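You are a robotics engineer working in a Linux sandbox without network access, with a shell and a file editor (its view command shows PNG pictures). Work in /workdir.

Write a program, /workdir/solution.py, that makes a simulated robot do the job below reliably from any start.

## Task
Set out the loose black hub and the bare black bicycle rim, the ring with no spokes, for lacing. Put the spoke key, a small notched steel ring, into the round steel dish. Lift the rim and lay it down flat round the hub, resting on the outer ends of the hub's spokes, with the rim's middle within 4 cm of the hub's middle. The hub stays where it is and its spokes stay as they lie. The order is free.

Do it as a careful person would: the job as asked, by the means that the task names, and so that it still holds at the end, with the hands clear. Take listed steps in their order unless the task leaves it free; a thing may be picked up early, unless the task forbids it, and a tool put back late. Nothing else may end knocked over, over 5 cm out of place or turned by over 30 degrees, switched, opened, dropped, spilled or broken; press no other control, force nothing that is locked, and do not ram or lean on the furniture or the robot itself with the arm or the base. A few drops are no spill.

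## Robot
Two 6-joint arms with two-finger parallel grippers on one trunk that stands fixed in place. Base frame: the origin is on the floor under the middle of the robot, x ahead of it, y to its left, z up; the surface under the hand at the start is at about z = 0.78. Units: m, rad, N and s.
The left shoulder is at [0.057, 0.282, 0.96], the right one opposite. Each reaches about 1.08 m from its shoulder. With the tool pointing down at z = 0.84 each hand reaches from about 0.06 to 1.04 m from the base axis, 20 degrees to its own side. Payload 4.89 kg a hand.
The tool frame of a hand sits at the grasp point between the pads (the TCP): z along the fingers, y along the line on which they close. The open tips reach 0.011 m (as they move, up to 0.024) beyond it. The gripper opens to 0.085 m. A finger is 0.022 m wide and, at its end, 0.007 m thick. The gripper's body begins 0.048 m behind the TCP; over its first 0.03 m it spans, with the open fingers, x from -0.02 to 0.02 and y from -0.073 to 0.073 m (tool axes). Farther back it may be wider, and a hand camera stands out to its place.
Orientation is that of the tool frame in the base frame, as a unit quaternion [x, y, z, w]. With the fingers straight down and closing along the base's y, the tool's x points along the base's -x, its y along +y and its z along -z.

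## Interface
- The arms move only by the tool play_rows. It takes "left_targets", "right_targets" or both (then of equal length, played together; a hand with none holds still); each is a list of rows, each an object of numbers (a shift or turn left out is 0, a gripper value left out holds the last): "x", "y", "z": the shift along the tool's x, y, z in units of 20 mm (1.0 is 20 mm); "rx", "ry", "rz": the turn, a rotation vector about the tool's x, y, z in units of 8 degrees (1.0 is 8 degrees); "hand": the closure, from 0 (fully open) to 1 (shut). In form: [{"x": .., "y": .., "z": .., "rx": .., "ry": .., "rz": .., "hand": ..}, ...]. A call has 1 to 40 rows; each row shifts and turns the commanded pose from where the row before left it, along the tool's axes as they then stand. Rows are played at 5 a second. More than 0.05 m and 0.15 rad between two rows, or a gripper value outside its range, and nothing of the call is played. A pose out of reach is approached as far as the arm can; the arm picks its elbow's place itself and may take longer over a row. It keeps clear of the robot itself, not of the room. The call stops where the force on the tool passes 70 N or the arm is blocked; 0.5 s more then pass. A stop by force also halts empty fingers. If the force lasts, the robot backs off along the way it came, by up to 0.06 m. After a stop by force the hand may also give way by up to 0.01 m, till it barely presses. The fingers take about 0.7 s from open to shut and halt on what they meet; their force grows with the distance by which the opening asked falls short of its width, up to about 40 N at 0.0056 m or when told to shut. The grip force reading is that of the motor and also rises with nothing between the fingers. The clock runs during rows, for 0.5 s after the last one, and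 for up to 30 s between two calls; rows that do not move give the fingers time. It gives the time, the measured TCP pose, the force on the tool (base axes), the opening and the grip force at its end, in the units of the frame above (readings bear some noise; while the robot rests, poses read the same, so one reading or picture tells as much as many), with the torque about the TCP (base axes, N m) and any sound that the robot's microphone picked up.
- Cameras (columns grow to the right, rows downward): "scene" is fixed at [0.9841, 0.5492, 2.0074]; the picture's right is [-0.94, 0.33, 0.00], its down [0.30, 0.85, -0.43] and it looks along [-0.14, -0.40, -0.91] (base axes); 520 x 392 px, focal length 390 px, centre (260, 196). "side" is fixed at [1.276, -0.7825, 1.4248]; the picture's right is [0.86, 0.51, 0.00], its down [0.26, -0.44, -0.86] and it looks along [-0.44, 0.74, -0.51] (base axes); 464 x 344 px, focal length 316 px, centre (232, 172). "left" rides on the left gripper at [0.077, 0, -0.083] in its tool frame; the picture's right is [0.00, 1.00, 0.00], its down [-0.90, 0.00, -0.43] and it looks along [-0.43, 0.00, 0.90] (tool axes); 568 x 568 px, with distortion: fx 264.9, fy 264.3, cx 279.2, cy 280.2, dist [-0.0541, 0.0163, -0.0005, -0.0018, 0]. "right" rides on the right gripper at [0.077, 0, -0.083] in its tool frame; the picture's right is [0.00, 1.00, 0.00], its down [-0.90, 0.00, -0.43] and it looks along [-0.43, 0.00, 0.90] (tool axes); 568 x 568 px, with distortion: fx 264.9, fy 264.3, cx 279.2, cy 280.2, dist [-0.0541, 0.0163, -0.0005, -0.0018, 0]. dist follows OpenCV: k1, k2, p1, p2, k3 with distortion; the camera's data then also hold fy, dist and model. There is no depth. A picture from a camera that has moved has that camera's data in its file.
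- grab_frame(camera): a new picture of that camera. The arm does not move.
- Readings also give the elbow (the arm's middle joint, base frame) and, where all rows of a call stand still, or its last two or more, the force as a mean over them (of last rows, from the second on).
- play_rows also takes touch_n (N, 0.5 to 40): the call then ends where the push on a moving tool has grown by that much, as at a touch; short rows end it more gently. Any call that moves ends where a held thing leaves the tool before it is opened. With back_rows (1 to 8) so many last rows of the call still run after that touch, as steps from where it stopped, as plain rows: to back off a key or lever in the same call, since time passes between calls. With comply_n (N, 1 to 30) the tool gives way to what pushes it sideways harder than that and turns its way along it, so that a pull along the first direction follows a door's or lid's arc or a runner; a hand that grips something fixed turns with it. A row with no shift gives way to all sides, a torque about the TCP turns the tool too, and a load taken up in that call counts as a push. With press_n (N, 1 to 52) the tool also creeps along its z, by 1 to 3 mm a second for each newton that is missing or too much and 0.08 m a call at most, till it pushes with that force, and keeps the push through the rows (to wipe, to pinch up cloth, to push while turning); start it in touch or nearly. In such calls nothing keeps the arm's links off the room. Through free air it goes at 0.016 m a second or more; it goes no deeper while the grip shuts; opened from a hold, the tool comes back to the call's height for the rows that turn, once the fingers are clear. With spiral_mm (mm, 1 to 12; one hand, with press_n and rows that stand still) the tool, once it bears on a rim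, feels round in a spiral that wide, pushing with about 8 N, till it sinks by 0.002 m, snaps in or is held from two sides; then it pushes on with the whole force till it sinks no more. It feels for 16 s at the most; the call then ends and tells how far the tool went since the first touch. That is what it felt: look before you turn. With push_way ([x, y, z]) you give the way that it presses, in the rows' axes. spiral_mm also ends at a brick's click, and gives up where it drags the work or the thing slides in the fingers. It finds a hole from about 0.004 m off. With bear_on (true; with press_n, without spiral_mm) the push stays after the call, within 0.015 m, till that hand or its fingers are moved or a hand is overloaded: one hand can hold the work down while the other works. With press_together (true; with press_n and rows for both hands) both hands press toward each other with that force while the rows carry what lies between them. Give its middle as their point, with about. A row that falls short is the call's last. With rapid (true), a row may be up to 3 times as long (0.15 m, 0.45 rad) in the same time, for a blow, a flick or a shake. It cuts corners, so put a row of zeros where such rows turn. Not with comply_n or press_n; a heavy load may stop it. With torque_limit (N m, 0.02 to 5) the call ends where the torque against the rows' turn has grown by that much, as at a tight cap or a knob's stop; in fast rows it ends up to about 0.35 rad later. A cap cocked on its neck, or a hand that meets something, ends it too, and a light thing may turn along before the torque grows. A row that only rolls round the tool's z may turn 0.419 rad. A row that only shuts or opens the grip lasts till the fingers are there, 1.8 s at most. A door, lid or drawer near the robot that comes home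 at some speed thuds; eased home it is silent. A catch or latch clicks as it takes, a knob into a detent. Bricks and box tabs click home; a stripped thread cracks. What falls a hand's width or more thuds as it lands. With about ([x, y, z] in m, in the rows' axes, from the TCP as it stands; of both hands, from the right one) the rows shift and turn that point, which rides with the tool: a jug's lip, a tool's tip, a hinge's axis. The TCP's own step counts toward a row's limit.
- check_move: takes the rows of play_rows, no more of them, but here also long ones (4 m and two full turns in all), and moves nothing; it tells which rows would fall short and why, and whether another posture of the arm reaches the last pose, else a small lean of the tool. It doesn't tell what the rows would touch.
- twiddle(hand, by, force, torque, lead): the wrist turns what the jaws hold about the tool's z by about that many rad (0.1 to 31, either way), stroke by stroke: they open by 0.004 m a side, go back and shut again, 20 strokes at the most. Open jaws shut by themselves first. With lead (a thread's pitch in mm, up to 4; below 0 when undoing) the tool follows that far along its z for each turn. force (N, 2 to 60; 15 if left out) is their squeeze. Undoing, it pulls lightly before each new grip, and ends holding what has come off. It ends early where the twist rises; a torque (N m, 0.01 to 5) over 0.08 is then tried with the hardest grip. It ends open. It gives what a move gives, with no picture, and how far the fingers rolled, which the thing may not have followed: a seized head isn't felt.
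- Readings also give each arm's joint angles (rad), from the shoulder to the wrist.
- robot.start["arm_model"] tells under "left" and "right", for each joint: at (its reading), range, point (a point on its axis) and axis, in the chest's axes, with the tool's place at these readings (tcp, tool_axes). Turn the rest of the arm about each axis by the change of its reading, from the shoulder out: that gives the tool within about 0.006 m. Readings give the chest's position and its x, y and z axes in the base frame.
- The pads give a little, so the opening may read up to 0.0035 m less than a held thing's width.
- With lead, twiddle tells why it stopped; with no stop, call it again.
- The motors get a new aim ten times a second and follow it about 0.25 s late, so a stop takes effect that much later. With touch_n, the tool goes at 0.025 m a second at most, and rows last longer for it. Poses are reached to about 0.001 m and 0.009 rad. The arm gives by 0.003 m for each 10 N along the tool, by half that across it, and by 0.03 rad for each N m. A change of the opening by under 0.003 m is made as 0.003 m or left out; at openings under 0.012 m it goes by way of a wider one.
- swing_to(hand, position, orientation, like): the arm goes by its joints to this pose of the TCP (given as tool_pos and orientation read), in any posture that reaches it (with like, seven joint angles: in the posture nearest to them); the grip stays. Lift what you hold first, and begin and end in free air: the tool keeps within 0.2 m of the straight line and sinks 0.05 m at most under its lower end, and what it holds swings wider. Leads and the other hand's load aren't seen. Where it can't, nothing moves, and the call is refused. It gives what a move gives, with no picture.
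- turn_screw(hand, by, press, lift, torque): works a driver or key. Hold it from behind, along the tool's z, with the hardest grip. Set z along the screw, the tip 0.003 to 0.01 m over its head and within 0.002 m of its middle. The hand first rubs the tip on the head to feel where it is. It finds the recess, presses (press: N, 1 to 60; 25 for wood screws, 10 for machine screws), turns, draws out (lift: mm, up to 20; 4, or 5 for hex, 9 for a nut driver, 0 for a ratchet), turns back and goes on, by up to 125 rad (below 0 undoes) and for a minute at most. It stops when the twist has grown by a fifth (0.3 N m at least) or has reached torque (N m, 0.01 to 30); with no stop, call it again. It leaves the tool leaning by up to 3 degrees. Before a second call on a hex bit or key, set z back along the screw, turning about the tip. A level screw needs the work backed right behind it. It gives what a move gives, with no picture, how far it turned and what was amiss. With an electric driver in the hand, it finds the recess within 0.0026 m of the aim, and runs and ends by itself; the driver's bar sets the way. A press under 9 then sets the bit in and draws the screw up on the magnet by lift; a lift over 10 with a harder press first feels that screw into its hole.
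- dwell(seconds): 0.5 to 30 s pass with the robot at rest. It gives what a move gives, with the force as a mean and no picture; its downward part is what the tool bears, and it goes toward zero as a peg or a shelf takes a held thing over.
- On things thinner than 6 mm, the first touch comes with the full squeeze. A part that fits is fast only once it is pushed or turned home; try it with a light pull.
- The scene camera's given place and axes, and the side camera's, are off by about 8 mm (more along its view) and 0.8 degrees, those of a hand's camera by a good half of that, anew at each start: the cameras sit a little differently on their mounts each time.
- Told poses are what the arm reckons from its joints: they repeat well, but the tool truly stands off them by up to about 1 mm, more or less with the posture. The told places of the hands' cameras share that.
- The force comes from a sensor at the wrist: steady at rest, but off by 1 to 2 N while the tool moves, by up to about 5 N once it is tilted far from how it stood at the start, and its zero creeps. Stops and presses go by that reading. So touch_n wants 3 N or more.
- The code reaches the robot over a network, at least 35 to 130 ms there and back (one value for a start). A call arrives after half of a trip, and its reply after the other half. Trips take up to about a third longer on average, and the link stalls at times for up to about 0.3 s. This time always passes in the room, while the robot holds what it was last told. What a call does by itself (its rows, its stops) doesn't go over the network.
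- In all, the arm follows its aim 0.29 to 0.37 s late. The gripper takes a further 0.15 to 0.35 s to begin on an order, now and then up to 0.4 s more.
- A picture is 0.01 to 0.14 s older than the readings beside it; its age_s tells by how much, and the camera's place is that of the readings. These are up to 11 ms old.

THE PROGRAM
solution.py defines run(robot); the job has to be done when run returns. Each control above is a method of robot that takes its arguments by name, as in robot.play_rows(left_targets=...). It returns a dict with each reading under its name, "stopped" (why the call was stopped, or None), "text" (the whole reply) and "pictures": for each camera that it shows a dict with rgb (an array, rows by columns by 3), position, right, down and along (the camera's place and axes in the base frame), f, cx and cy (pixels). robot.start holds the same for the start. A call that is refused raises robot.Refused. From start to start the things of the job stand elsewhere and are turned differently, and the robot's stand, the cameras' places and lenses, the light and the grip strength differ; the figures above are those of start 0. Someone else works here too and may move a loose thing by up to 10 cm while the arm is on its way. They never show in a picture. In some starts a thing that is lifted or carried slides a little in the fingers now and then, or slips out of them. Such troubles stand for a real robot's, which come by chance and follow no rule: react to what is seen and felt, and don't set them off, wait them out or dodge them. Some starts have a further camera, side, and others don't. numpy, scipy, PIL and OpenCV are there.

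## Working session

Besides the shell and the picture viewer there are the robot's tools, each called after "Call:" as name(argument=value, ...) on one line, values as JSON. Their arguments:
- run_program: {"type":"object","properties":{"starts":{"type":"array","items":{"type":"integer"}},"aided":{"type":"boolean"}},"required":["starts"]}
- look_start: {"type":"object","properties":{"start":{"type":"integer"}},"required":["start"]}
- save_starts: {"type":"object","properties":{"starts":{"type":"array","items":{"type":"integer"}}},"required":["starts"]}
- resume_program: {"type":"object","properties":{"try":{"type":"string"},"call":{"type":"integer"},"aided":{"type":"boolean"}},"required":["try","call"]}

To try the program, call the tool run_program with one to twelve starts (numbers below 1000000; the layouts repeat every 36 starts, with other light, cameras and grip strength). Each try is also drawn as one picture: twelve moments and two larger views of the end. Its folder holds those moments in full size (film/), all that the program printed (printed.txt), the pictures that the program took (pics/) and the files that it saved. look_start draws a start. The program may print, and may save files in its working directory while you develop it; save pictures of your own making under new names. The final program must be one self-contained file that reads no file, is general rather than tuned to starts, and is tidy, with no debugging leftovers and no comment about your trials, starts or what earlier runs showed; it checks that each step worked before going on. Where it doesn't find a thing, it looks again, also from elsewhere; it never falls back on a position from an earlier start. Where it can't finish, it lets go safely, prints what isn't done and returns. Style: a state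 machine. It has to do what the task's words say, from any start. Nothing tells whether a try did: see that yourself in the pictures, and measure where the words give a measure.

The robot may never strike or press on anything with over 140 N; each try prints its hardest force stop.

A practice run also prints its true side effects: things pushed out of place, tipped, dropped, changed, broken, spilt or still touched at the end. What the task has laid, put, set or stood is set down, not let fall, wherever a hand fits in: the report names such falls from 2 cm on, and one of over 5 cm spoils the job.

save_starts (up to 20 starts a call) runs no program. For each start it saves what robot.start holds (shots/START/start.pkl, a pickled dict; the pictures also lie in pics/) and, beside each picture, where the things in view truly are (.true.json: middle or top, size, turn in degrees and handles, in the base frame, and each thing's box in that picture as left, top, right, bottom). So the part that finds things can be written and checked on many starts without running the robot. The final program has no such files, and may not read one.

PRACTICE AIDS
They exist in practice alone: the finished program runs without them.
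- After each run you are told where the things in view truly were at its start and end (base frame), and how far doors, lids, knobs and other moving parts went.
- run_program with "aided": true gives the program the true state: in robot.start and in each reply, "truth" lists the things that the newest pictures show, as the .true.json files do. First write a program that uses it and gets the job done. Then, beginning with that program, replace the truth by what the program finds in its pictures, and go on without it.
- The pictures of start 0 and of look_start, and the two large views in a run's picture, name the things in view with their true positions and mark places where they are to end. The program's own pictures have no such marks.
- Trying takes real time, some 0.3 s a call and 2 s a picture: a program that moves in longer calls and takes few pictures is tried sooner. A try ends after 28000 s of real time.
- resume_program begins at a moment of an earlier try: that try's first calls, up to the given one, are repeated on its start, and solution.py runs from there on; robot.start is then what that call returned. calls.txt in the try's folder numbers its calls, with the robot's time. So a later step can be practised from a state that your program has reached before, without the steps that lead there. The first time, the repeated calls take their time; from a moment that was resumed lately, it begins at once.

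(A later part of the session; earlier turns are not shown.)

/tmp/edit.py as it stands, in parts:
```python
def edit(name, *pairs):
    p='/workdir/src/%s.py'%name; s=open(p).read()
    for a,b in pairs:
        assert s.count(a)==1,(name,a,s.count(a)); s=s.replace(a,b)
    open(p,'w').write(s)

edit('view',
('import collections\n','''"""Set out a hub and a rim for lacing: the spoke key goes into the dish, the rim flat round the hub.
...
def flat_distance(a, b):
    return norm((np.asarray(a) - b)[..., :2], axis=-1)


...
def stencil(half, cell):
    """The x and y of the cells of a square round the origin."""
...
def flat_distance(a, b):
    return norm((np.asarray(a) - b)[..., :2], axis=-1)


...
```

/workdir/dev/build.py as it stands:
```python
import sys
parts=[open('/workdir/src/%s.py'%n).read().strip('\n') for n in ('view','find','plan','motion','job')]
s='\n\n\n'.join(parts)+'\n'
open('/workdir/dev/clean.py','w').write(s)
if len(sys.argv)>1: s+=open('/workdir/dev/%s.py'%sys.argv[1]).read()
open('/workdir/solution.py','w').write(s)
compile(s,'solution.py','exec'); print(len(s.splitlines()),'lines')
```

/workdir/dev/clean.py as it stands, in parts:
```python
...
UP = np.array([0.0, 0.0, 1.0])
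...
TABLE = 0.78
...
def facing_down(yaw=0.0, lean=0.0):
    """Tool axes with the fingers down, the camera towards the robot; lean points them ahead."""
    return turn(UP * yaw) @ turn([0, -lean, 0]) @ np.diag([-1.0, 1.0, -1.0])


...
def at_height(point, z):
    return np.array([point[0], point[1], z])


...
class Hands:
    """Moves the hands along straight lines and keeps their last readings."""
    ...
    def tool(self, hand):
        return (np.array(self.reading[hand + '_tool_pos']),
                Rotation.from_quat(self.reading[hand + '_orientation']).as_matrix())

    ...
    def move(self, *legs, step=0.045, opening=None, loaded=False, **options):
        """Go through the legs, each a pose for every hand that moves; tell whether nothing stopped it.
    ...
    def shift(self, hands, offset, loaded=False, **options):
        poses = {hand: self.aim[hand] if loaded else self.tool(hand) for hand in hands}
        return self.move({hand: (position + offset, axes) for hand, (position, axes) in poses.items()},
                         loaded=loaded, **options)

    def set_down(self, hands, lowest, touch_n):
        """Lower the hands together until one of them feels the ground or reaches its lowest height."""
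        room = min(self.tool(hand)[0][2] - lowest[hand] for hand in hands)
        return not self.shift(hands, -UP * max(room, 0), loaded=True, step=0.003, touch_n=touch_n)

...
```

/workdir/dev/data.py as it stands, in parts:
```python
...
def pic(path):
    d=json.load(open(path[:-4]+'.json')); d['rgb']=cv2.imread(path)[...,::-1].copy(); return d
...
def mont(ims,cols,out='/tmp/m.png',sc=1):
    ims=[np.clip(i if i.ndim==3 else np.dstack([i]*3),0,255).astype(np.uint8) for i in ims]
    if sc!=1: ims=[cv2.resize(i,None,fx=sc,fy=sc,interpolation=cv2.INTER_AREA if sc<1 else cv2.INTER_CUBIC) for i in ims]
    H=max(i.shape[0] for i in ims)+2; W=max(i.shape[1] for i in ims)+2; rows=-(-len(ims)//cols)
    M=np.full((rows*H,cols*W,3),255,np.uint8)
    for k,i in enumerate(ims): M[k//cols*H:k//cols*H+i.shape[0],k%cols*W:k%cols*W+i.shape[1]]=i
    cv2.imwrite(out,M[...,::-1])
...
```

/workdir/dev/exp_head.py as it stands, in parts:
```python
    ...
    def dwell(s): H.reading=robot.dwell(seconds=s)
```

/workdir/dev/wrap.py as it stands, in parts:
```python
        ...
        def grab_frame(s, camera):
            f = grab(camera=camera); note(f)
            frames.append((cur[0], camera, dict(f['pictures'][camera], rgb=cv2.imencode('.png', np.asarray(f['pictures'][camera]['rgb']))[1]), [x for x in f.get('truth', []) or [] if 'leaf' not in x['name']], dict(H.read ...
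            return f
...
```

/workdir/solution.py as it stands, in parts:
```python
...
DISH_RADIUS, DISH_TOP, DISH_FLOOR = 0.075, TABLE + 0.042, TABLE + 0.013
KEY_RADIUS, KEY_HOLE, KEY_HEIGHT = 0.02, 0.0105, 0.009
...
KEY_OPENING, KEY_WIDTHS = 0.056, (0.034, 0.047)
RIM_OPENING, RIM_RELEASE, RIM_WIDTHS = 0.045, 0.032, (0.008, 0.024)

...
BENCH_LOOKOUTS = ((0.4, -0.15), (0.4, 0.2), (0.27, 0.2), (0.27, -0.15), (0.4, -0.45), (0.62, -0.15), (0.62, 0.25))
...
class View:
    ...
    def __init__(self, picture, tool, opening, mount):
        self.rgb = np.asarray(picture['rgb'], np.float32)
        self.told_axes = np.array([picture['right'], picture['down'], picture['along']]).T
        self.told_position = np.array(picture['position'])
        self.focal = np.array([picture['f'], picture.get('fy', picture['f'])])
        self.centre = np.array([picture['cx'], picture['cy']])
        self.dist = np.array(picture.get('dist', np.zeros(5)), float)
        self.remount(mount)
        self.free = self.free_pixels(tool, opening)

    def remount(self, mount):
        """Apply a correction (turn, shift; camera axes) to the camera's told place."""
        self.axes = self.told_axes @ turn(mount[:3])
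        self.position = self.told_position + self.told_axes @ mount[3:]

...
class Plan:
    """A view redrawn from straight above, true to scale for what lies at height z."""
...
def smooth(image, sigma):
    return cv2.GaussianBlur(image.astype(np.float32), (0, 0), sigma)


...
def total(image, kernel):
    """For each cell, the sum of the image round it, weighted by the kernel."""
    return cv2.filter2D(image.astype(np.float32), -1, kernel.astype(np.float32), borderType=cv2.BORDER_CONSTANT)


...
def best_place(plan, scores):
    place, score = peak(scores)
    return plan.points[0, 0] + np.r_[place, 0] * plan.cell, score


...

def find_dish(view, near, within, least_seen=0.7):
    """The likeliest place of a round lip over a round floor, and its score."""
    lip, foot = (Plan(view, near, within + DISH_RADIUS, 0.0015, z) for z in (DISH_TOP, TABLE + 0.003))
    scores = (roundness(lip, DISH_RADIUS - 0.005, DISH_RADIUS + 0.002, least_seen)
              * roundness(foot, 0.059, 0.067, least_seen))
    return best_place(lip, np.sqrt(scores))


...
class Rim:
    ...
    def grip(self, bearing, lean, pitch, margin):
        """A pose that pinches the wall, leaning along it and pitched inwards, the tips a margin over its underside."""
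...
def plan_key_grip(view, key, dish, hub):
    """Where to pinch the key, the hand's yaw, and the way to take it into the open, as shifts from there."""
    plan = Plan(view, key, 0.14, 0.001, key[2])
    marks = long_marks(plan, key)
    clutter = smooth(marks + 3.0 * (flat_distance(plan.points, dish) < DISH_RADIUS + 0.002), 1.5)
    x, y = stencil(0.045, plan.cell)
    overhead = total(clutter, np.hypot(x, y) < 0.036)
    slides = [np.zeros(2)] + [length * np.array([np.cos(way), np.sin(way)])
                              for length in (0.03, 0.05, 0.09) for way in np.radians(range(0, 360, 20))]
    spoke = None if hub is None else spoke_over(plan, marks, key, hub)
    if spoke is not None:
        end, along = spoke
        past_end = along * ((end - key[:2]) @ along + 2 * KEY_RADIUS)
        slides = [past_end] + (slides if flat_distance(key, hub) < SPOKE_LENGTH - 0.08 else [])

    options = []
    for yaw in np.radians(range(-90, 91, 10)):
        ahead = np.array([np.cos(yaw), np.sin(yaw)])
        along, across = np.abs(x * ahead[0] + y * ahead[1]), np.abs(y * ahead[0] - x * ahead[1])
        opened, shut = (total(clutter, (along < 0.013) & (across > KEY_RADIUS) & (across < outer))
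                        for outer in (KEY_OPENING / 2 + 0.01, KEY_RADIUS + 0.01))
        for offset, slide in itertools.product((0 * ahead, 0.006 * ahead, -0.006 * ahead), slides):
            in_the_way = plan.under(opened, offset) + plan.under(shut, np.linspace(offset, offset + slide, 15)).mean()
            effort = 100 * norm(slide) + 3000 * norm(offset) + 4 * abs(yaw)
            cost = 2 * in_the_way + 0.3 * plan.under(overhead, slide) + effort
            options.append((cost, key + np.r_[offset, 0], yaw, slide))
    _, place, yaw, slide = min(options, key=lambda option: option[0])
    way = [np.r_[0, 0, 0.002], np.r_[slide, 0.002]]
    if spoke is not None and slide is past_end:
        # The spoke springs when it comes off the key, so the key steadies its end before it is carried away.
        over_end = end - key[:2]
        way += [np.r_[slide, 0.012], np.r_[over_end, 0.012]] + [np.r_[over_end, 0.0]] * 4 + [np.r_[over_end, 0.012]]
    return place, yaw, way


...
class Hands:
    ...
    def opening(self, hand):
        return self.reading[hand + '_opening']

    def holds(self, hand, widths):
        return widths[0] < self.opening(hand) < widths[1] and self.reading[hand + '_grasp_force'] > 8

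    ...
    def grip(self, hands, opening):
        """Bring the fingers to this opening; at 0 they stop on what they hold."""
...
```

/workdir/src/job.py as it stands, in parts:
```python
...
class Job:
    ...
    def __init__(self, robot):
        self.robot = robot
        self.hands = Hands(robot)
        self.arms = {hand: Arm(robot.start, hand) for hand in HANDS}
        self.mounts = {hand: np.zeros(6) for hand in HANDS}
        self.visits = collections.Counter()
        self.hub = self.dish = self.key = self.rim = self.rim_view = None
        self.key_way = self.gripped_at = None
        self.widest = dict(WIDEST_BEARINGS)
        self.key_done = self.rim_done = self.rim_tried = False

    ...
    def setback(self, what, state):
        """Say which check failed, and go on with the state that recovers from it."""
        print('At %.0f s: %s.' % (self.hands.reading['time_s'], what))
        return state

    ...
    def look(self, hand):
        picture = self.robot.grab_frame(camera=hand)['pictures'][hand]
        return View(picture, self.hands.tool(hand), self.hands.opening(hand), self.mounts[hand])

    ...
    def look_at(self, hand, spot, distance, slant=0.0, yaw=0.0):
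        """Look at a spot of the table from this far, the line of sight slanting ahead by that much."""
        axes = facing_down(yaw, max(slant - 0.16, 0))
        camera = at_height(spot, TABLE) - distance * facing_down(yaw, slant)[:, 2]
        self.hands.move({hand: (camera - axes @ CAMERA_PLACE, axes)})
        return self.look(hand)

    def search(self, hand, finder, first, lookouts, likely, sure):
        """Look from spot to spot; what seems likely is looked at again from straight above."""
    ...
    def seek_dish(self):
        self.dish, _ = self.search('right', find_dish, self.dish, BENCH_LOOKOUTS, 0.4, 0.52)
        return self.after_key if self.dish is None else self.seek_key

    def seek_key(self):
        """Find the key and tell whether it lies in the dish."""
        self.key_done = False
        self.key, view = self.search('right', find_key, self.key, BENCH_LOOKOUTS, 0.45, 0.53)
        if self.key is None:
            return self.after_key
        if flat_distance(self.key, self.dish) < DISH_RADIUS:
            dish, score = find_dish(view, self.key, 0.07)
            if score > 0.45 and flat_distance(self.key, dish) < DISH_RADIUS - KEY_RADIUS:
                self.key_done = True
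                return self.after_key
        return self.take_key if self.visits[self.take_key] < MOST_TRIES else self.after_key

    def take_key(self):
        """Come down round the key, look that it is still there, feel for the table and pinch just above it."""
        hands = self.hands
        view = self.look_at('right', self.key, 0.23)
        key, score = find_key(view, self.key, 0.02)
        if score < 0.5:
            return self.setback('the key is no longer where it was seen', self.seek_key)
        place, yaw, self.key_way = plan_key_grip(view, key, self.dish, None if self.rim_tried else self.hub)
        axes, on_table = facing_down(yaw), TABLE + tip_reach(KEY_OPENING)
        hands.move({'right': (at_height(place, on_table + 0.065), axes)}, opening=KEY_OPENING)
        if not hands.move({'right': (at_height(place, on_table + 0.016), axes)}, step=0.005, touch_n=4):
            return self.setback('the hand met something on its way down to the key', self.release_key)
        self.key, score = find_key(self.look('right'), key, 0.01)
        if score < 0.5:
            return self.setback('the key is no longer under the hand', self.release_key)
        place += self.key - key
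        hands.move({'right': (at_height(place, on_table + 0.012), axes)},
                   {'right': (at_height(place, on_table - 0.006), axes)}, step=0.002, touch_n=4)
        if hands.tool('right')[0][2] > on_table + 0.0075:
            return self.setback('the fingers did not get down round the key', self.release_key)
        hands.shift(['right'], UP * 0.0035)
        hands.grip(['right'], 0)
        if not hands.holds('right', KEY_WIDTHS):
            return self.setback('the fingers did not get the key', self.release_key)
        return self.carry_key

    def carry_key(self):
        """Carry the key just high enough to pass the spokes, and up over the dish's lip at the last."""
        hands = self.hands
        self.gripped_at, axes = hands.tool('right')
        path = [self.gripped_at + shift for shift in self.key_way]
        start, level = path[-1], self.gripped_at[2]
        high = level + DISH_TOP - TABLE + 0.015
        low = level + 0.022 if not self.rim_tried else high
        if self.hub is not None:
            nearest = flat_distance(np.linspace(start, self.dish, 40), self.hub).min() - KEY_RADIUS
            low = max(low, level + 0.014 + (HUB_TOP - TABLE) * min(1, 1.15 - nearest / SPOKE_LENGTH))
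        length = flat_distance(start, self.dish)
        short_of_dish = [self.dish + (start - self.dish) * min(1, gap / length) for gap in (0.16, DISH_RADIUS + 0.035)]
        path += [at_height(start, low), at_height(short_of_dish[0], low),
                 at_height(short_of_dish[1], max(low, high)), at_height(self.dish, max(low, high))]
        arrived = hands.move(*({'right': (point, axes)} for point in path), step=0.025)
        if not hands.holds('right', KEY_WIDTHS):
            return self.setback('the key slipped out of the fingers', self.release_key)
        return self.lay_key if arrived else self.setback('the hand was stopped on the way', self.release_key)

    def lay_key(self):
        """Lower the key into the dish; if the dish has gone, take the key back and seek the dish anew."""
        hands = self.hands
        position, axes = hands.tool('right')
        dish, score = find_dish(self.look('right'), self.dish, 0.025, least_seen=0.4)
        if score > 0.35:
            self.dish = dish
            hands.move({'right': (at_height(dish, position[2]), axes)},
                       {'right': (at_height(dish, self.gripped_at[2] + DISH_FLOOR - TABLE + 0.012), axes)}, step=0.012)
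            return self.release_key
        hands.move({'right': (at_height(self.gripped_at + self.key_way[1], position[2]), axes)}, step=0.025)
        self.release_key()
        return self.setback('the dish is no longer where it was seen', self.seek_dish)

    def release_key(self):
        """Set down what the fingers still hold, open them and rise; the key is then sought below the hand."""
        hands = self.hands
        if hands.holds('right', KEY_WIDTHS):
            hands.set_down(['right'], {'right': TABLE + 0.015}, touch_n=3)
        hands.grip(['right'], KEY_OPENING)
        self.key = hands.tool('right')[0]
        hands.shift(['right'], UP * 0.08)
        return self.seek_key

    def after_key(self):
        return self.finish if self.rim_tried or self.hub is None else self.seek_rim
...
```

```bash
cd /workdir && cat > dev/exp3.py <<'E'


def run(robot):
    np.set_printoptions(precision=3, suppress=True)
    H=Hands(robot)
    def show(tag):
        f=robot.grab_frame(camera='right')
        sp=sorted([x for x in f['truth'] if x['name']=='spoke' and x['centre'][1]<.29],key=lambda x:x['centre'][0])
        k=[x for x in f['truth'] if 'key' in x['name']]
        print(tag,H.reading['time_s'],H.tool('right')[0],H.reading['right_opening'],[(x['centre'],x['now']) for x in sp[:2]],k and k[0]['centre'])
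        return sp and (np.array(sp[0]['pivot']),2*np.array(sp[0]['centre'])-sp[0]['pivot'])
    show('slip')
    H.move({'right':([.55,.07,.93],facing_down())})
    p,t=show('up')
    u=(t-p)/norm(t-p); c=t-0.015*u
    ax=facing_down()
    H.move({'right':(at_height(c,TABLE+.024+.018),ax)})
    H.set_down(['right'],{'right':TABLE+.02},3)
    show('pressed')
    H.shift(['right'],UP*.1,step=.02)
    show('after')
    H.reading=robot.dwell(seconds=25)
    show('end')
E
python3 dev/build.py exp3
```

```text
932 lines
```

Call:
resume_program(try="021_start142", call=31, aided=true)

```text
start 142: the program ran to its end; ended at 76 s after 10 calls; force stops 0; side effects: spoke was changed; picture: runs/022_start142/film.png
truly, at the start (base frame, m): spoke key middle [0.526, 0.031, 0.784], turned 94.0 degrees; steel parts dish middle [0.389, -0.191, 0.801], turned -42.0 degrees; bicycle rim middle [1.046, 0.246, 0.799], turned -87.0 degrees; spoked rear hub middle [0.637, 0.29, 0.812], turned -90.0 degrees; spoke middle [0.559, 0.166, 0.812], turned to -100.3 degrees (shut -132.0, open 132.0); reflector bag middle [0.633, -0.214, 0.811], turned -90.0 degrees; spoke middle [0.569, 0.148, 0.809], turned to -58.8 degrees (shut -132.0, open 132.0); spoke middle [0.622, 0.151, 0.809], turned to -80.5 degrees (shut -132.0, open 132.0); spoke middle [0.579, 0.138, 0.798], turned to -17.7 degrees (shut -132.0, open 132.0); spoke middle [0.653, 0.155, 0.809], turned to -90.7 degrees (shut -132.0, open 132.0); spoke middle [0.546, 0.422, 0.805], turned to 61.5 degrees (shut -132.0, open 132.0); spoke middle [0.618, 0.138, 0.804], turned to -38.3 degrees (shut -132.0, open 132.0); spoke middle [0.589, 0.138, 0.791], turned to 25.8 degrees (shut -132.0, open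 132.0); spoke middle [0.614, 0.134, 0.796], turned to 5.0 degrees (shut -132.0, open 132.0); spoke middle [0.602, 0.148, 0.788], turned to 68.7 degrees (shut -132.0, open 132.0); spoke middle [0.656, 0.141, 0.806], turned to -49.0 degrees (shut -132.0, open 132.0)
truly, at the end (base frame, m): spoke key middle [0.423, 0.035, 0.784], turned 86.0 degrees; steel parts dish middle [0.389, -0.191, 0.801], turned -42.0 degrees; bicycle rim middle [1.046, 0.246, 0.799], turned -87.0 degrees; spoked rear hub middle [0.637, 0.295, 0.813], turned -91.0 degrees; spoke middle [0.568, 0.157, 0.806], turned to -70.3 degrees (shut -132.0, open 132.0); spoke middle [0.58, 0.144, 0.8], turned to -27.4 degrees (shut -132.0, open 132.0); spoke middle [0.538, 0.186, 0.808], turned to -112.0 degrees (shut -132.0, open 132.0); spoke middle [0.589, 0.142, 0.793], turned to 16.0 degrees (shut -132.0, open 132.0); spoke middle [0.614, 0.139, 0.799], turned to -4.8 degrees (shut -132.0, open 132.0); spoke middle [0.618, 0.146, 0.806], turned to -48.0 degrees (shut -132.0, open 132.0); spoke middle [0.602, 0.15, 0.789], turned to 59.4 degrees (shut -132.0, open 132.0); spoke middle [0.611, 0.144, 0.791], turned to 38.3 degrees (shut -132.0, open 132.0); spoke middle [0.621, 0.16, 0.81], turned to -89.7 degrees (shut -132.0, open 132.0); spoke middle [0.656, 0.147, 0.807], turned to -58.6 degrees (shut -132.0, open 132.0); spoke middle [0.658, 0.139, 0.8], turned to -15.6 degrees (shut -132.0, open 132.0); spoke middle [0.653, 0.162, 0.81], turned to -99.8 degrees (shut -132.0, open 132.0)
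truly, parts that move: spoke turns from -132 (shut) to 132 (open) degrees: -100.3 at the start, -100.3 to -100.3 on the way, -100.3 at the end; spoke turns from -132 (shut) to 132 (open) degrees: -58.8 at the start, -58.8 to -58.8 on the way, -58.8 at the end; spoke turns from -132 (shut) to 132 (open) degrees: -80.5 at the start, -80.5 to -80.5 on the way, -80.5 at the end; spoke turns from -132 (shut) to 132 (open) degrees: -17.7 at the start, -17.9 to -17.7 on the way, -17.9 at the end; spoke turns from -132 (shut) to 132 (open) degrees: -90.7 at the start, -90.7 to -90.7 on the way, -90.7 at the end; spoke turns from -132 (shut) to 132 (open) degrees: 61.5 at the start, 61.5 to 61.5 on the way, 61.5 at the end; spoke turns from -132 (shut) to 132 (open) degrees: -38.3 at the start, -38.3 to -38.3 on the way, -38.3 at the end; spoke turns from -132 (shut) to 132 (open) degrees: 25.8 at the start, 25.6 to 25.8 on the way, 25.6 at the end
slip 42.4 [0.504 0.033 0.812] 0.0 [([0.556, 0.169, 0.808], -103.2), ([0.567, 0.15, 0.805], -61.6)] [0.5, 0.014, 0.784]
up 44.3 [0.55  0.069 0.929] 0.0 [([0.552, 0.171, 0.808], -103.7), ([0.567, 0.15, 0.805], -62.2)] [0.5, 0.014, 0.784]
pressed 48.0 [0.505 0.065 0.803] 0.0 [([0.542, 0.177, 0.808], -105.2), ([0.567, 0.151, 0.806], -63.2)] [0.423, 0.035, 0.784]
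after 49.8 [0.504 0.065 0.903] 0.0 [([0.541, 0.178, 0.808], -105.8), ([0.567, 0.152, 0.806], -63.7)] [0.423, 0.035, 0.784]
end 75.4 [0.505 0.065 0.903] 0.0 [([0.538, 0.186, 0.808], -112.0), ([0.568, 0.157, 0.806], -70.3)] [0.423, 0.035, 0.784]
```

```bash
cd /workdir && python3 - <<'E'
s=open('dev/exp3.py').read()
s=s[:s.index("    H.move({'right':([.55")]+'''    end,along=np.array([.510,.037]),np.array([-.35,-.937])
    out=np.array([along[1],-along[0]])
    spot=end-.035*along
    ax=H.tool('right')[1]
    half=np.abs(np.r_[out,0]@ax)@(.011,.007,0)
    low=TABLE+.024+.003
    P=lambda o,z:{'right':(at_height(spot+out*o,low+z),ax)}
    H.move({'right':(at_height(H.tool('right')[0],low+.02),ax)},P(.06+half,.02),P(.06+half,0),P(half-.003,0),P(half-.003,.01),P(0,.01),P(0,0),P(0,0),P(0,0),P(0,0),P(0,.02),step=.015)
    show('pressed')
    H.shift(['right'],UP*.1,step=.02)
    show('after')
    H.reading=robot.dwell(seconds=25)
    show('end')
'''
open('dev/exp3.py','w').write(s)
E
python3 dev/build.py exp3
```

```text
934 lines
```

Call:
resume_program(try="021_start142", call=31, aided=true)

```text
start 142: the program ran to its end; ended at 75 s after 7 calls; force stops 0; side effects: none; picture: runs/023_start142/film.png
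truly, at the start (base frame, m): spoke key middle [0.526, 0.031, 0.784], turned 94.0 degrees; steel parts dish middle [0.389, -0.191, 0.801], turned -42.0 degrees; bicycle rim middle [1.046, 0.246, 0.799], turned -87.0 degrees; spoked rear hub middle [0.637, 0.29, 0.812], turned -90.0 degrees; spoke middle [0.559, 0.166, 0.812], turned to -100.3 degrees (shut -132.0, open 132.0); reflector bag middle [0.633, -0.214, 0.811], turned -90.0 degrees; spoke middle [0.569, 0.148, 0.809], turned to -58.8 degrees (shut -132.0, open 132.0); spoke middle [0.622, 0.151, 0.809], turned to -80.5 degrees (shut -132.0, open 132.0); spoke middle [0.579, 0.138, 0.798], turned to -17.7 degrees (shut -132.0, open 132.0); spoke middle [0.653, 0.155, 0.809], turned to -90.7 degrees (shut -132.0, open 132.0); spoke middle [0.546, 0.422, 0.805], turned to 61.5 degrees (shut -132.0, open 132.0); spoke middle [0.618, 0.138, 0.804], turned to -38.3 degrees (shut -132.0, open 132.0); spoke middle [0.589, 0.138, 0.791], turned to 25.8 degrees (shut -132.0, open 132.0); spoke middle [0.614, 0.134, 0.796], turned to 5.0 degrees (shut -132.0, open 132.0); spoke middle [0.602, 0.148, 0.788], turned to 68.7 degrees (shut -132.0, open 132.0); spoke middle [0.656, 0.141, 0.806], turned to -49.0 degrees (shut -132.0, open 132.0)
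truly, at the end (base frame, m): spoke key middle [0.5, 0.014, 0.784], turned 94.0 degrees; steel parts dish middle [0.389, -0.191, 0.801], turned -42.0 degrees; bicycle rim middle [1.046, 0.246, 0.799], turned -87.0 degrees; spoked rear hub middle [0.637, 0.291, 0.813], turned -90.0 degrees; spoke middle [0.567, 0.151, 0.806], turned to -62.7 degrees (shut -132.0, open 132.0); spoke middle [0.579, 0.139, 0.799], turned to -19.6 degrees (shut -132.0, open 132.0); spoke middle [0.561, 0.168, 0.808], turned to -104.0 degrees (shut -132.0, open 132.0); spoke middle [0.59, 0.138, 0.791], turned to 23.9 degrees (shut -132.0, open 132.0); spoke middle [0.618, 0.139, 0.805], turned to -40.1 degrees (shut -132.0, open 132.0); spoke middle [0.614, 0.135, 0.797], turned to 3.1 degrees (shut -132.0, open 132.0); spoke middle [0.622, 0.153, 0.809], turned to -82.2 degrees (shut -132.0, open 132.0); spoke middle [0.611, 0.142, 0.79], turned to 46.1 degrees (shut -132.0, open 132.0); spoke middle [0.602, 0.149, 0.788], turned to 66.9 degrees (shut -132.0, open 132.0); spoke middle [0.656, 0.142, 0.806], turned to -50.8 degrees (shut -132.0, open 132.0); spoke middle [0.653, 0.156, 0.81], turned to -92.4 degrees (shut -132.0, open 132.0); spoke middle [0.658, 0.135, 0.799], turned to -7.7 degrees (shut -132.0, open 132.0)
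truly, parts that move: spoke turns from -132 (shut) to 132 (open) degrees: -100.3 at the start, -100.3 to -100.3 on the way, -100.3 at the end; spoke turns from -132 (shut) to 132 (open) degrees: -58.8 at the start, -58.8 to -58.8 on the way, -58.8 at the end; spoke turns from -132 (shut) to 132 (open) degrees: -80.5 at the start, -80.5 to -80.5 on the way, -80.5 at the end; spoke turns from -132 (shut) to 132 (open) degrees: -17.7 at the start, -17.7 to -17.7 on the way, -17.7 at the end; spoke turns from -132 (shut) to 132 (open) degrees: -90.7 at the start, -90.7 to -90.7 on the way, -90.7 at the end; spoke turns from -132 (shut) to 132 (open) degrees: 61.5 at the start, 61.5 to 61.5 on the way, 61.5 at the end; spoke turns from -132 (shut) to 132 (open) degrees: -38.3 at the start, -38.3 to -38.3 on the way, -38.3 at the end; spoke turns from -132 (shut) to 132 (open) degrees: 25.8 at the start, 25.8 to 25.8 on the way, 25.8 at the end
slip 42.4 [0.504 0.033 0.812] 0.0 [([0.556, 0.169, 0.808], -103.2), ([0.567, 0.15, 0.805], -61.6)] [0.5, 0.014, 0.784]
pressed 47.5 [0.522 0.069 0.826] 0.0 [([0.561, 0.168, 0.808], -104.0), ([0.567, 0.151, 0.806], -62.7)] [0.5, 0.014, 0.784]
after 49.3 [0.522 0.069 0.927] 0.0 [([0.561, 0.168, 0.808], -104.0), ([0.567, 0.151, 0.806], -62.7)] [0.5, 0.014, 0.784]
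end 74.9 [0.522 0.069 0.927] 0.0 [([0.561, 0.168, 0.808], -104.0), ([0.567, 0.151, 0.806], -62.7)] [0.5, 0.014, 0.784]
```

```bash
cd /workdir; grep -H 'TRUE steel' runs/01*/log.txt | cut -c1-150; python3 - <<'E'
import sys; sys.path.insert(0,'dev')
from data import *
import glob
fs=sorted(glob.glob('runs/021_start50/film/*'))
print([f.split('/')[-1] for f in fs])
E
awk '$1>28 {printf "%s:%s:%s ", $1,$2,substr($4,1,1)}' runs/021_start50/calls.txt
```

```text
['00_0s.png', '01_11s.png', '02_17s.png', '03_29s.png', '04_43s.png', '05_55s.png', '06_60s.png', '07_71s.png', '08_82s.png', '09_100s.png', '10_107s.png', '11_119s.png']
29:40.3:p 30:43.1:p 31:43.2:g 32:46.2:p 33:47.2:p 34:49.6:p 35:54.6:p 36:54.7:g 37:56.3:p 38:58.3:p 39:59.9:p 40:61.0:p 41:62.8:p 42:62.9:g 43:65.3:p 44:68.5:p 45:68.6:g 46:70.8:p 47:71.0:g 48:75.9:p 49:76.0:g 50:76.2:g 51:81.7:p 52:83.4:p 53:86.1:p 54:93.9:p 55:96.0:p 56:98.8:p 57:100.4:p 58:102.4:p 59:104.9:p 60:107.3:p 61:107.4:g 62:109.9:p 63:110.0:g 64:114.0:p 65:116.1:p 66:116.3:g 67:118.6:p 
```

```bash
cd /workdir && python3 - <<'E'
import sys; sys.path.insert(0,'dev')
from data import *
import glob
ims=[]
for n in ('06_60s','08_82s','09_100s','10_107s'):
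    im=cv2.imread('runs/021_start50/film/%s.png'%n)[...,::-1]; ims.append(im)
print(im.shape)
mont(ims,2)
ns={}; exec(open('dev/clean.py').read(),ns)
for f in sorted(glob.glob('runs/021_start50/pics/*_right.png'))[5:]:
    p=pic(f); A=np.array([p['right'],p['down'],p['along']]).T
    R=A@np.array([[0,1,0],[-.9,0,-.43],[-.43,0,.9]]); t=np.array(p['position'])-R@[.077,0,-.083]
    v=ns['View'](p,(t,R),.056,np.zeros(6)); d,s=ns['find_dish'](v,np.array([.48,-.08,.8]),.03,.4)
    print(f[-13:],np.array(p['position']),d[:2],'%.2f'%s)
E
```

```text
(400, 640, 3)
025_right.png [ 0.3997 -0.1493  1.1595] [ 0.4772 -0.0769] 0.60
027_right.png [ 0.4783 -0.0772  1.0807] [ 0.4792 -0.0759] 0.65
029_right.png [ 0.4005 -0.1512  1.1597] [ 0.4778 -0.077 ] 0.58
032_right.png [0.5536 0.0754 1.0784] [ 0.4804 -0.0758] 0.63
034_right.png [0.5546 0.0754 1.0102] [ 0.5002 -0.0598] 0.35
038_right.png [0.4772 0.078  0.8982] [ 0.375 -0.185] 0.00
044_right.png [ 0.4026 -0.0772  0.9424] [ 0.4768 -0.0813] 0.41
052_right.png [ 0.4769 -0.0815  1.1604] [ 0.4748 -0.0826] 0.63
063_right.png [ 0.8854 -0.0125  0.9497] [ 0.375 -0.185] 0.00
084_right.png [ 0.4761 -0.0814  1.1589] [ 0.4746 -0.0822] 0.63
```

View /tmp/m.png

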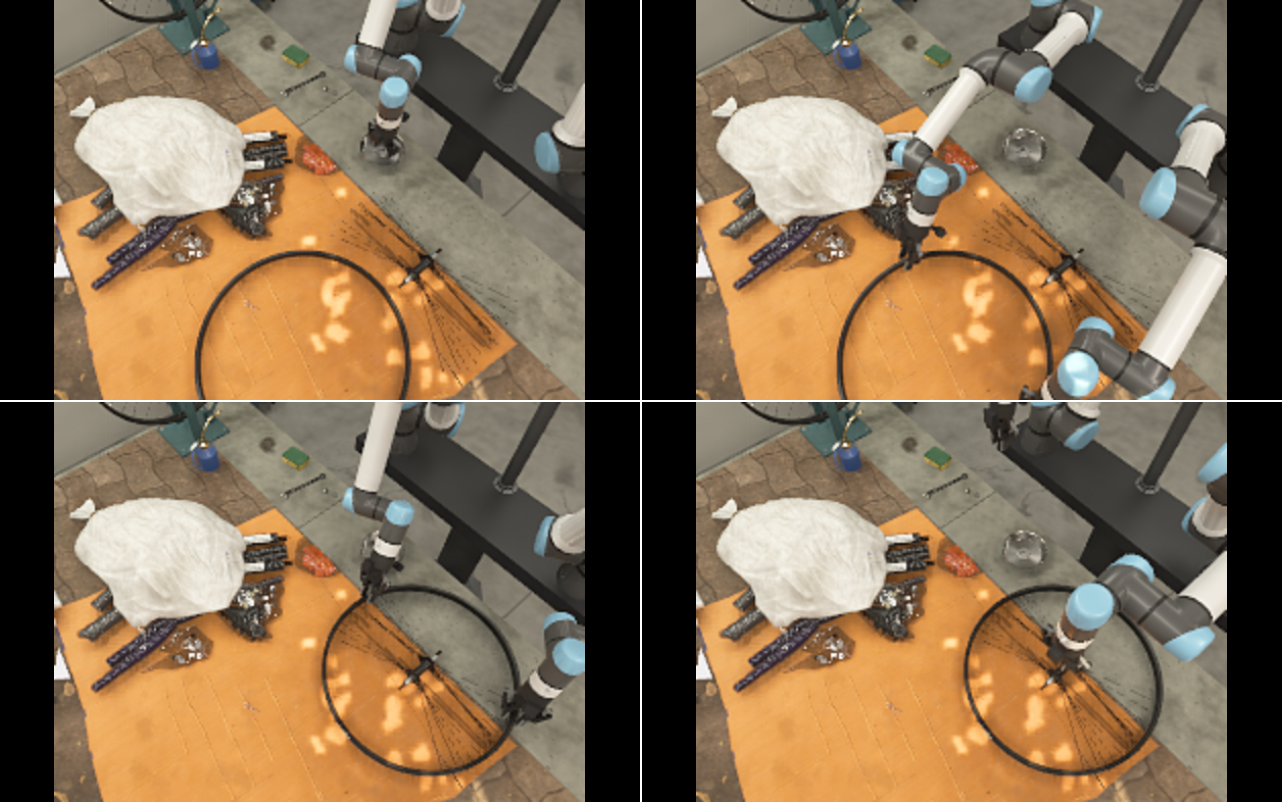

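```bash
cd /workdir; cat > /tmp/edit4.py <<'E'
exec(open('/tmp/edit.py').read().split("edit('view'")[0])
edit('view',
('''        self.remount(mount)
        self.free =''','''        self.remount(mount)
        self.tool = tool
        self.free ='''))
edit('find',
('''def find_dish(''','''def find_newcomer(before, now, dish):
    """The likeliest place outside the dish of a small thing that has come between two like views, and its score."""
    old, new = (Plan(view, now.position, 0.25, 0.002, DISH_TOP - 0.005) for view in (before, now))
    fresh = np.abs(new.edges[0]) - cv2.dilate(np.abs(old.edges[0]), np.ones((3, 3)))
    open_table = old.edges[1] * (flat_distance(new.points, dish) > DISH_RADIUS + 0.007)
    return best_place(new, smooth(np.maximum(fresh, 0) * open_table, 4))


def find_standing_key(view, near, dish):
    """The likeliest place of a key on its edge, which from above is a short bar; its score and the way it faces."""
    plan = Plan(view, near, 0.06, 0.001, TABLE + 0.03)
    edges = np.abs(plan.edges[0]) * (flat_distance(plan.points, dish) > DISH_RADIUS + 0.007)
    x, y = stencil(0.03, plan.cell)
    found = []
    for angle in np.radians(range(0, 180, 10)):
        facing = np.array([np.cos(angle), np.sin(angle), 0])
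        across, along = np.abs(x * facing[0] + y * facing[1]), np.abs(y * facing[0] - x * facing[1])
        bar = (along < KEY_RADIUS) & (across < 0.006)
        surround = (along < 0.03) & (across < 0.014) & ~bar
        found.append((*best_place(plan, total(edges, bar / bar.sum() - surround / surround.sum())), facing))
    return max(found, key=lambda option: option[1])


def find_dish('''))
edit('plan',
('''    """Where to pinch the key, the hand's yaw, and the way to take it into the open, as shifts from there."""
''','''    """Where to pinch the key, the hand's yaw, its shifts into the open, and the spoke that it leaves, if any."""
'''),
('''    clutter = smooth(marks + 3.0 * (flat_distance(plan.points, dish) < DISH_RADIUS + 0.002), 1.5)
    x, y = stencil(0.045, plan.cell)
    overhead = total(clutter, np.hypot(x, y) < 0.036)
''','''    lines, lip = smooth(marks, 1.5), 3 * smooth(flat_distance(plan.points, dish) < DISH_RADIUS + 0.002, 1.5)
    x, y = stencil(0.055, plan.cell)
    overhead = total(lines + lip, np.hypot(x, y) < 0.036)
'''),
('''        past_end = along * ((end - key[:2]) @ along + 2 * KEY_RADIUS)
''','''        over_end = end - key[:2]
        half_chord = np.sqrt(max(KEY_RADIUS ** 2 - (over_end @ [along[1], -along[0]]) ** 2, 0))
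        past_end = along * (over_end @ along + half_chord + KEY_RADIUS)
'''),
('''        along, across = np.abs(x * ahead[0] + y * ahead[1]), np.abs(y * ahead[0] - x * ahead[1])
        opened, shut = (total(clutter, (along < 0.013) & (across > KEY_RADIUS) & (across < outer))
                        for outer in (KEY_OPENING / 2 + 0.01, KEY_RADIUS + 0.01))
''','''        across = np.abs(y * ahead[0] - x * ahead[1])
        beside = (np.abs(x * ahead[0] + y * ahead[1]) < 0.013) & (across > KEY_RADIUS)
        opened, shut = (total(lines, beside & (across < half + 0.01)) + total(lip, beside & (across < half + 0.026))
                        for half in (KEY_OPENING / 2, KEY_RADIUS))
'''),
('''    if spoke is not None and slide is past_end:
        # The spoke springs when it comes off the key, so the key steadies its end before it is carried away.
        over_end = end - key[:2]
        way += [np.r_[slide, 0.012], np.r_[over_end, 0.012]] + [np.r_[over_end, 0.0]] * 4 + [np.r_[over_end, 0.012]]
    return place, yaw, way
''','''    if spoke is None or slide is not past_end:
        return place, yaw, way, None
    # The spoke springs when it comes off the key, so the key steadies its end before it is carried away.
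    way += [np.r_[slide, 0.012], np.r_[over_end, 0.012]] + [np.r_[over_end, 0.0]] * 4 + [np.r_[over_end, 0.012]]
    return place, yaw, way, spoke
'''))
edit('job',
('''        self.key_way = self.gripped_at = None
''','''        self.key_way = self.spoke = self.gripped_at = None
        self.bench_views = {}
'''),
('''        self.dish, _ = self.search('right', find_dish, self.dish, BENCH_LOOKOUTS, 0.4, 0.52)
''','''        self.dish, self.bench_views['dish'] = self.search('right', find_dish, self.dish, BENCH_LOOKOUTS, 0.4, 0.52)
'''),
('''        if self.key is None:
            return self.after_key
''','''        if self.key is None:
            return self.after_key if self.rim_tried or self.visits[self.tip_key] >= 6 else self.tip_key
        self.bench_views['key'] = view
'''),
('''    def take_key(self):
''','''    def tip_key(self):
        """A key that has fallen may stand on its edge: find what is new on the bench, and tip it away from the dish."""
        hands = self.hands
        for before in self.bench_views.values():
            hands.move({'right': before.tool})
            spot, score = find_newcomer(before, self.look('right'), self.dish)
            if score < 0.1:
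                continue
            key, score, facing = find_standing_key(self.look_at('right', spot, 0.26), spot, self.dish)
            if score < 0.2:
                continue
            facing *= np.copysign(1, facing @ (key - self.dish))
            axes = facing_down(np.arctan(-facing[0] / (facing[1] or 1e-9)))
            hands.move({'right': (at_height(key, SHUT_ON_TABLE + 0.08), axes)}, opening=0)
            hands.move({'right': (at_height(key, SHUT_ON_TABLE + 0.05), axes)})
            hands.set_down(['right'], {'right': SHUT_ON_TABLE + 0.016}, touch_n=3)
            hands.shift(['right'], facing * 0.025, step=0.005)
            return self.setback('the key stood on its edge', self.release_key)
        return self.after_key

    def take_key(self):
'''),
('''        place, yaw, self.key_way = plan_key_grip(view, key, self.dish, None if self.rim_tried else self.hub)
''','''        place, yaw, self.key_way, self.spoke = plan_key_grip(view, key, self.dish, None if self.rim_tried else self.hub)
'''),
('''        return self.carry_key

    def carry_key(self):
        """Carry the key just high enough to pass the spokes, and up over the dish's lip at the last."""
        hands = self.hands
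        self.gripped_at, axes = hands.tool('right')
        path = [self.gripped_at + shift for shift in self.key_way]
        start, level = path[-1], self.gripped_at[2]
''','''        return self.draw_key

    def draw_key(self):
        """Draw the key out from under the spokes, where it lies under any."""
        hands = self.hands
        self.gripped_at, axes = hands.tool('right')
        hands.move(*({'right': (self.gripped_at + shift, axes)} for shift in self.key_way), step=0.025)
        if hands.holds('right', KEY_WIDTHS):
            return self.carry_key
        return self.setback('the key slipped out of the fingers', self.steady_spoke if self.spoke else self.release_key)

    def steady_spoke(self):
        """Without the key, the shut fingers stroke the spoke back to its line and steady it there."""
        hands = self.hands
        (end, along), (position, axes) = self.spoke, hands.tool('right')
        spot, outward = end - 0.035 * along, np.array([along[1], -along[0]])
        outward *= np.sign(outward @ (end - self.hub[:2]))
        half = np.abs(np.r_[outward, 0] @ axes) @ (0.011, 0.007, 0)
        path = [at_height(position, SHUT_ON_TABLE + 0.025)]
        path += [at_height(spot + outward * aside, SHUT_ON_TABLE + rise) for aside, rise in (
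            (half + 0.06, 0.025), (half + 0.06, 0.003), (half - 0.002, 0.003), (half - 0.002, 0.013), (0, 0.013))]
        if flat_distance(path[2], self.dish) > DISH_RADIUS + 0.03:
            hands.move(*({'right': (point, axes)} for point in path), step=0.015)
            hands.set_down(['right'], {'right': SHUT_ON_TABLE + 0.002}, touch_n=4)
        return self.release_key

    def carry_key(self):
        """Carry the key just high enough to pass the spokes, and up over the dish's lip at the last."""
        hands = self.hands
        start, axes = hands.tool('right')
        level = self.gripped_at[2]
'''),
('''        path += [at_height(start, low), at_height(short_of_dish[0], low),
                 at_height(short_of_dish[1], max(low, high)), at_height(self.dish, max(low, high))]
''','''        path = [at_height(start, low), at_height(short_of_dish[0], low),
                at_height(short_of_dish[1], max(low, high)), at_height(self.dish, max(low, high))]
'''),
('''        if score > 0.35:
            self.dish = dish
            hands.move({'right': (at_height(dish, position[2]), axes)},
                       {'right': (at_height(dish, self.gripped_at[2] + DISH_FLOOR - TABLE + 0.012), axes)}, step=0.012)
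            return self.release_key
        hands.move({'right': (at_height(self.gripped_at + self.key_way[1], position[2]), axes)}, step=0.025)
        self.release_key()
        return self.setback('the dish is no longer where it was seen', self.seek_dish)
''','''        if score > 0.35:
            self.dish = dish
        elif self.visits[self.lay_key] % 2:
            hands.move({'right': (at_height(self.gripped_at + self.key_way[1], position[2]), axes)}, step=0.025)
            self.release_key()
            return self.setback('the dish is no longer where it was seen', self.seek_dish)
        heights = position[2], self.gripped_at[2] + DISH_FLOOR - TABLE + 0.012
        hands.move(*({'right': (at_height(self.dish, z), axes)} for z in heights), step=0.012)
        return self.release_key
'''),
('''            hands.set_down(['right'], {'right': TABLE + 0.015}, touch_n=3)
        hands.grip(['right'], KEY_OPENING)
        self.key = hands.tool('right')[0]
        hands.shift(['right'], UP * 0.08)
        return self.seek_key
''','''            hands.set_down(['right'], {'right': TABLE + 0.015}, touch_n=3)
        if hands.opening('right') > KEY_HEIGHT:
            hands.grip(['right'], KEY_OPENING)
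        self.key = hands.tool('right')[0]
        hands.shift(['right'], UP * 0.08)
        return self.seek_key
'''))
edit('view',
("RIM_OPENING, RIM_RELEASE,","SHUT_ON_TABLE = TABLE + 0.024\nRIM_OPENING, RIM_RELEASE,"))
E
python3 /tmp/edit4.py && python3 dev/build.py && awk 'length>120 {print FNR": "length}' solution.py; sed -n '/def seek_dish/,/def after_key/p' src/job.py | head -5
```

```text
984 lines
    def seek_dish(self):
        self.dish, self.bench_views['dish'] = self.search('right', find_dish, self.dish, BENCH_LOOKOUTS, 0.4, 0.52)
        return self.after_key if self.dish is None else self.seek_key

    def seek_key(self):
```

```bash
cd /workdir && ls && wc -l solution.py src/*.py && ls runs | tail -30
```

```text
dev
pics
runs
shots
solution.py
src
start0
   984 solution.py
   196 src/find.py
   357 src/job.py
   109 src/motion.py
    89 src/plan.py
   225 src/view.py
  1960 total
019_start19
019_start21
019_start30
019_start33
019_start35
019_start9
020_start112
020_start186
020_start260
020_start334
020_start413
020_start486
020_start562
020_start635
020_start708
020_start783
020_start856
020_start929
021_start106
021_start120
021_start122
021_start142
021_start178
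021_start48
021_start50
021_start70
021_start84
021_start86
022_start142
023_start142
```

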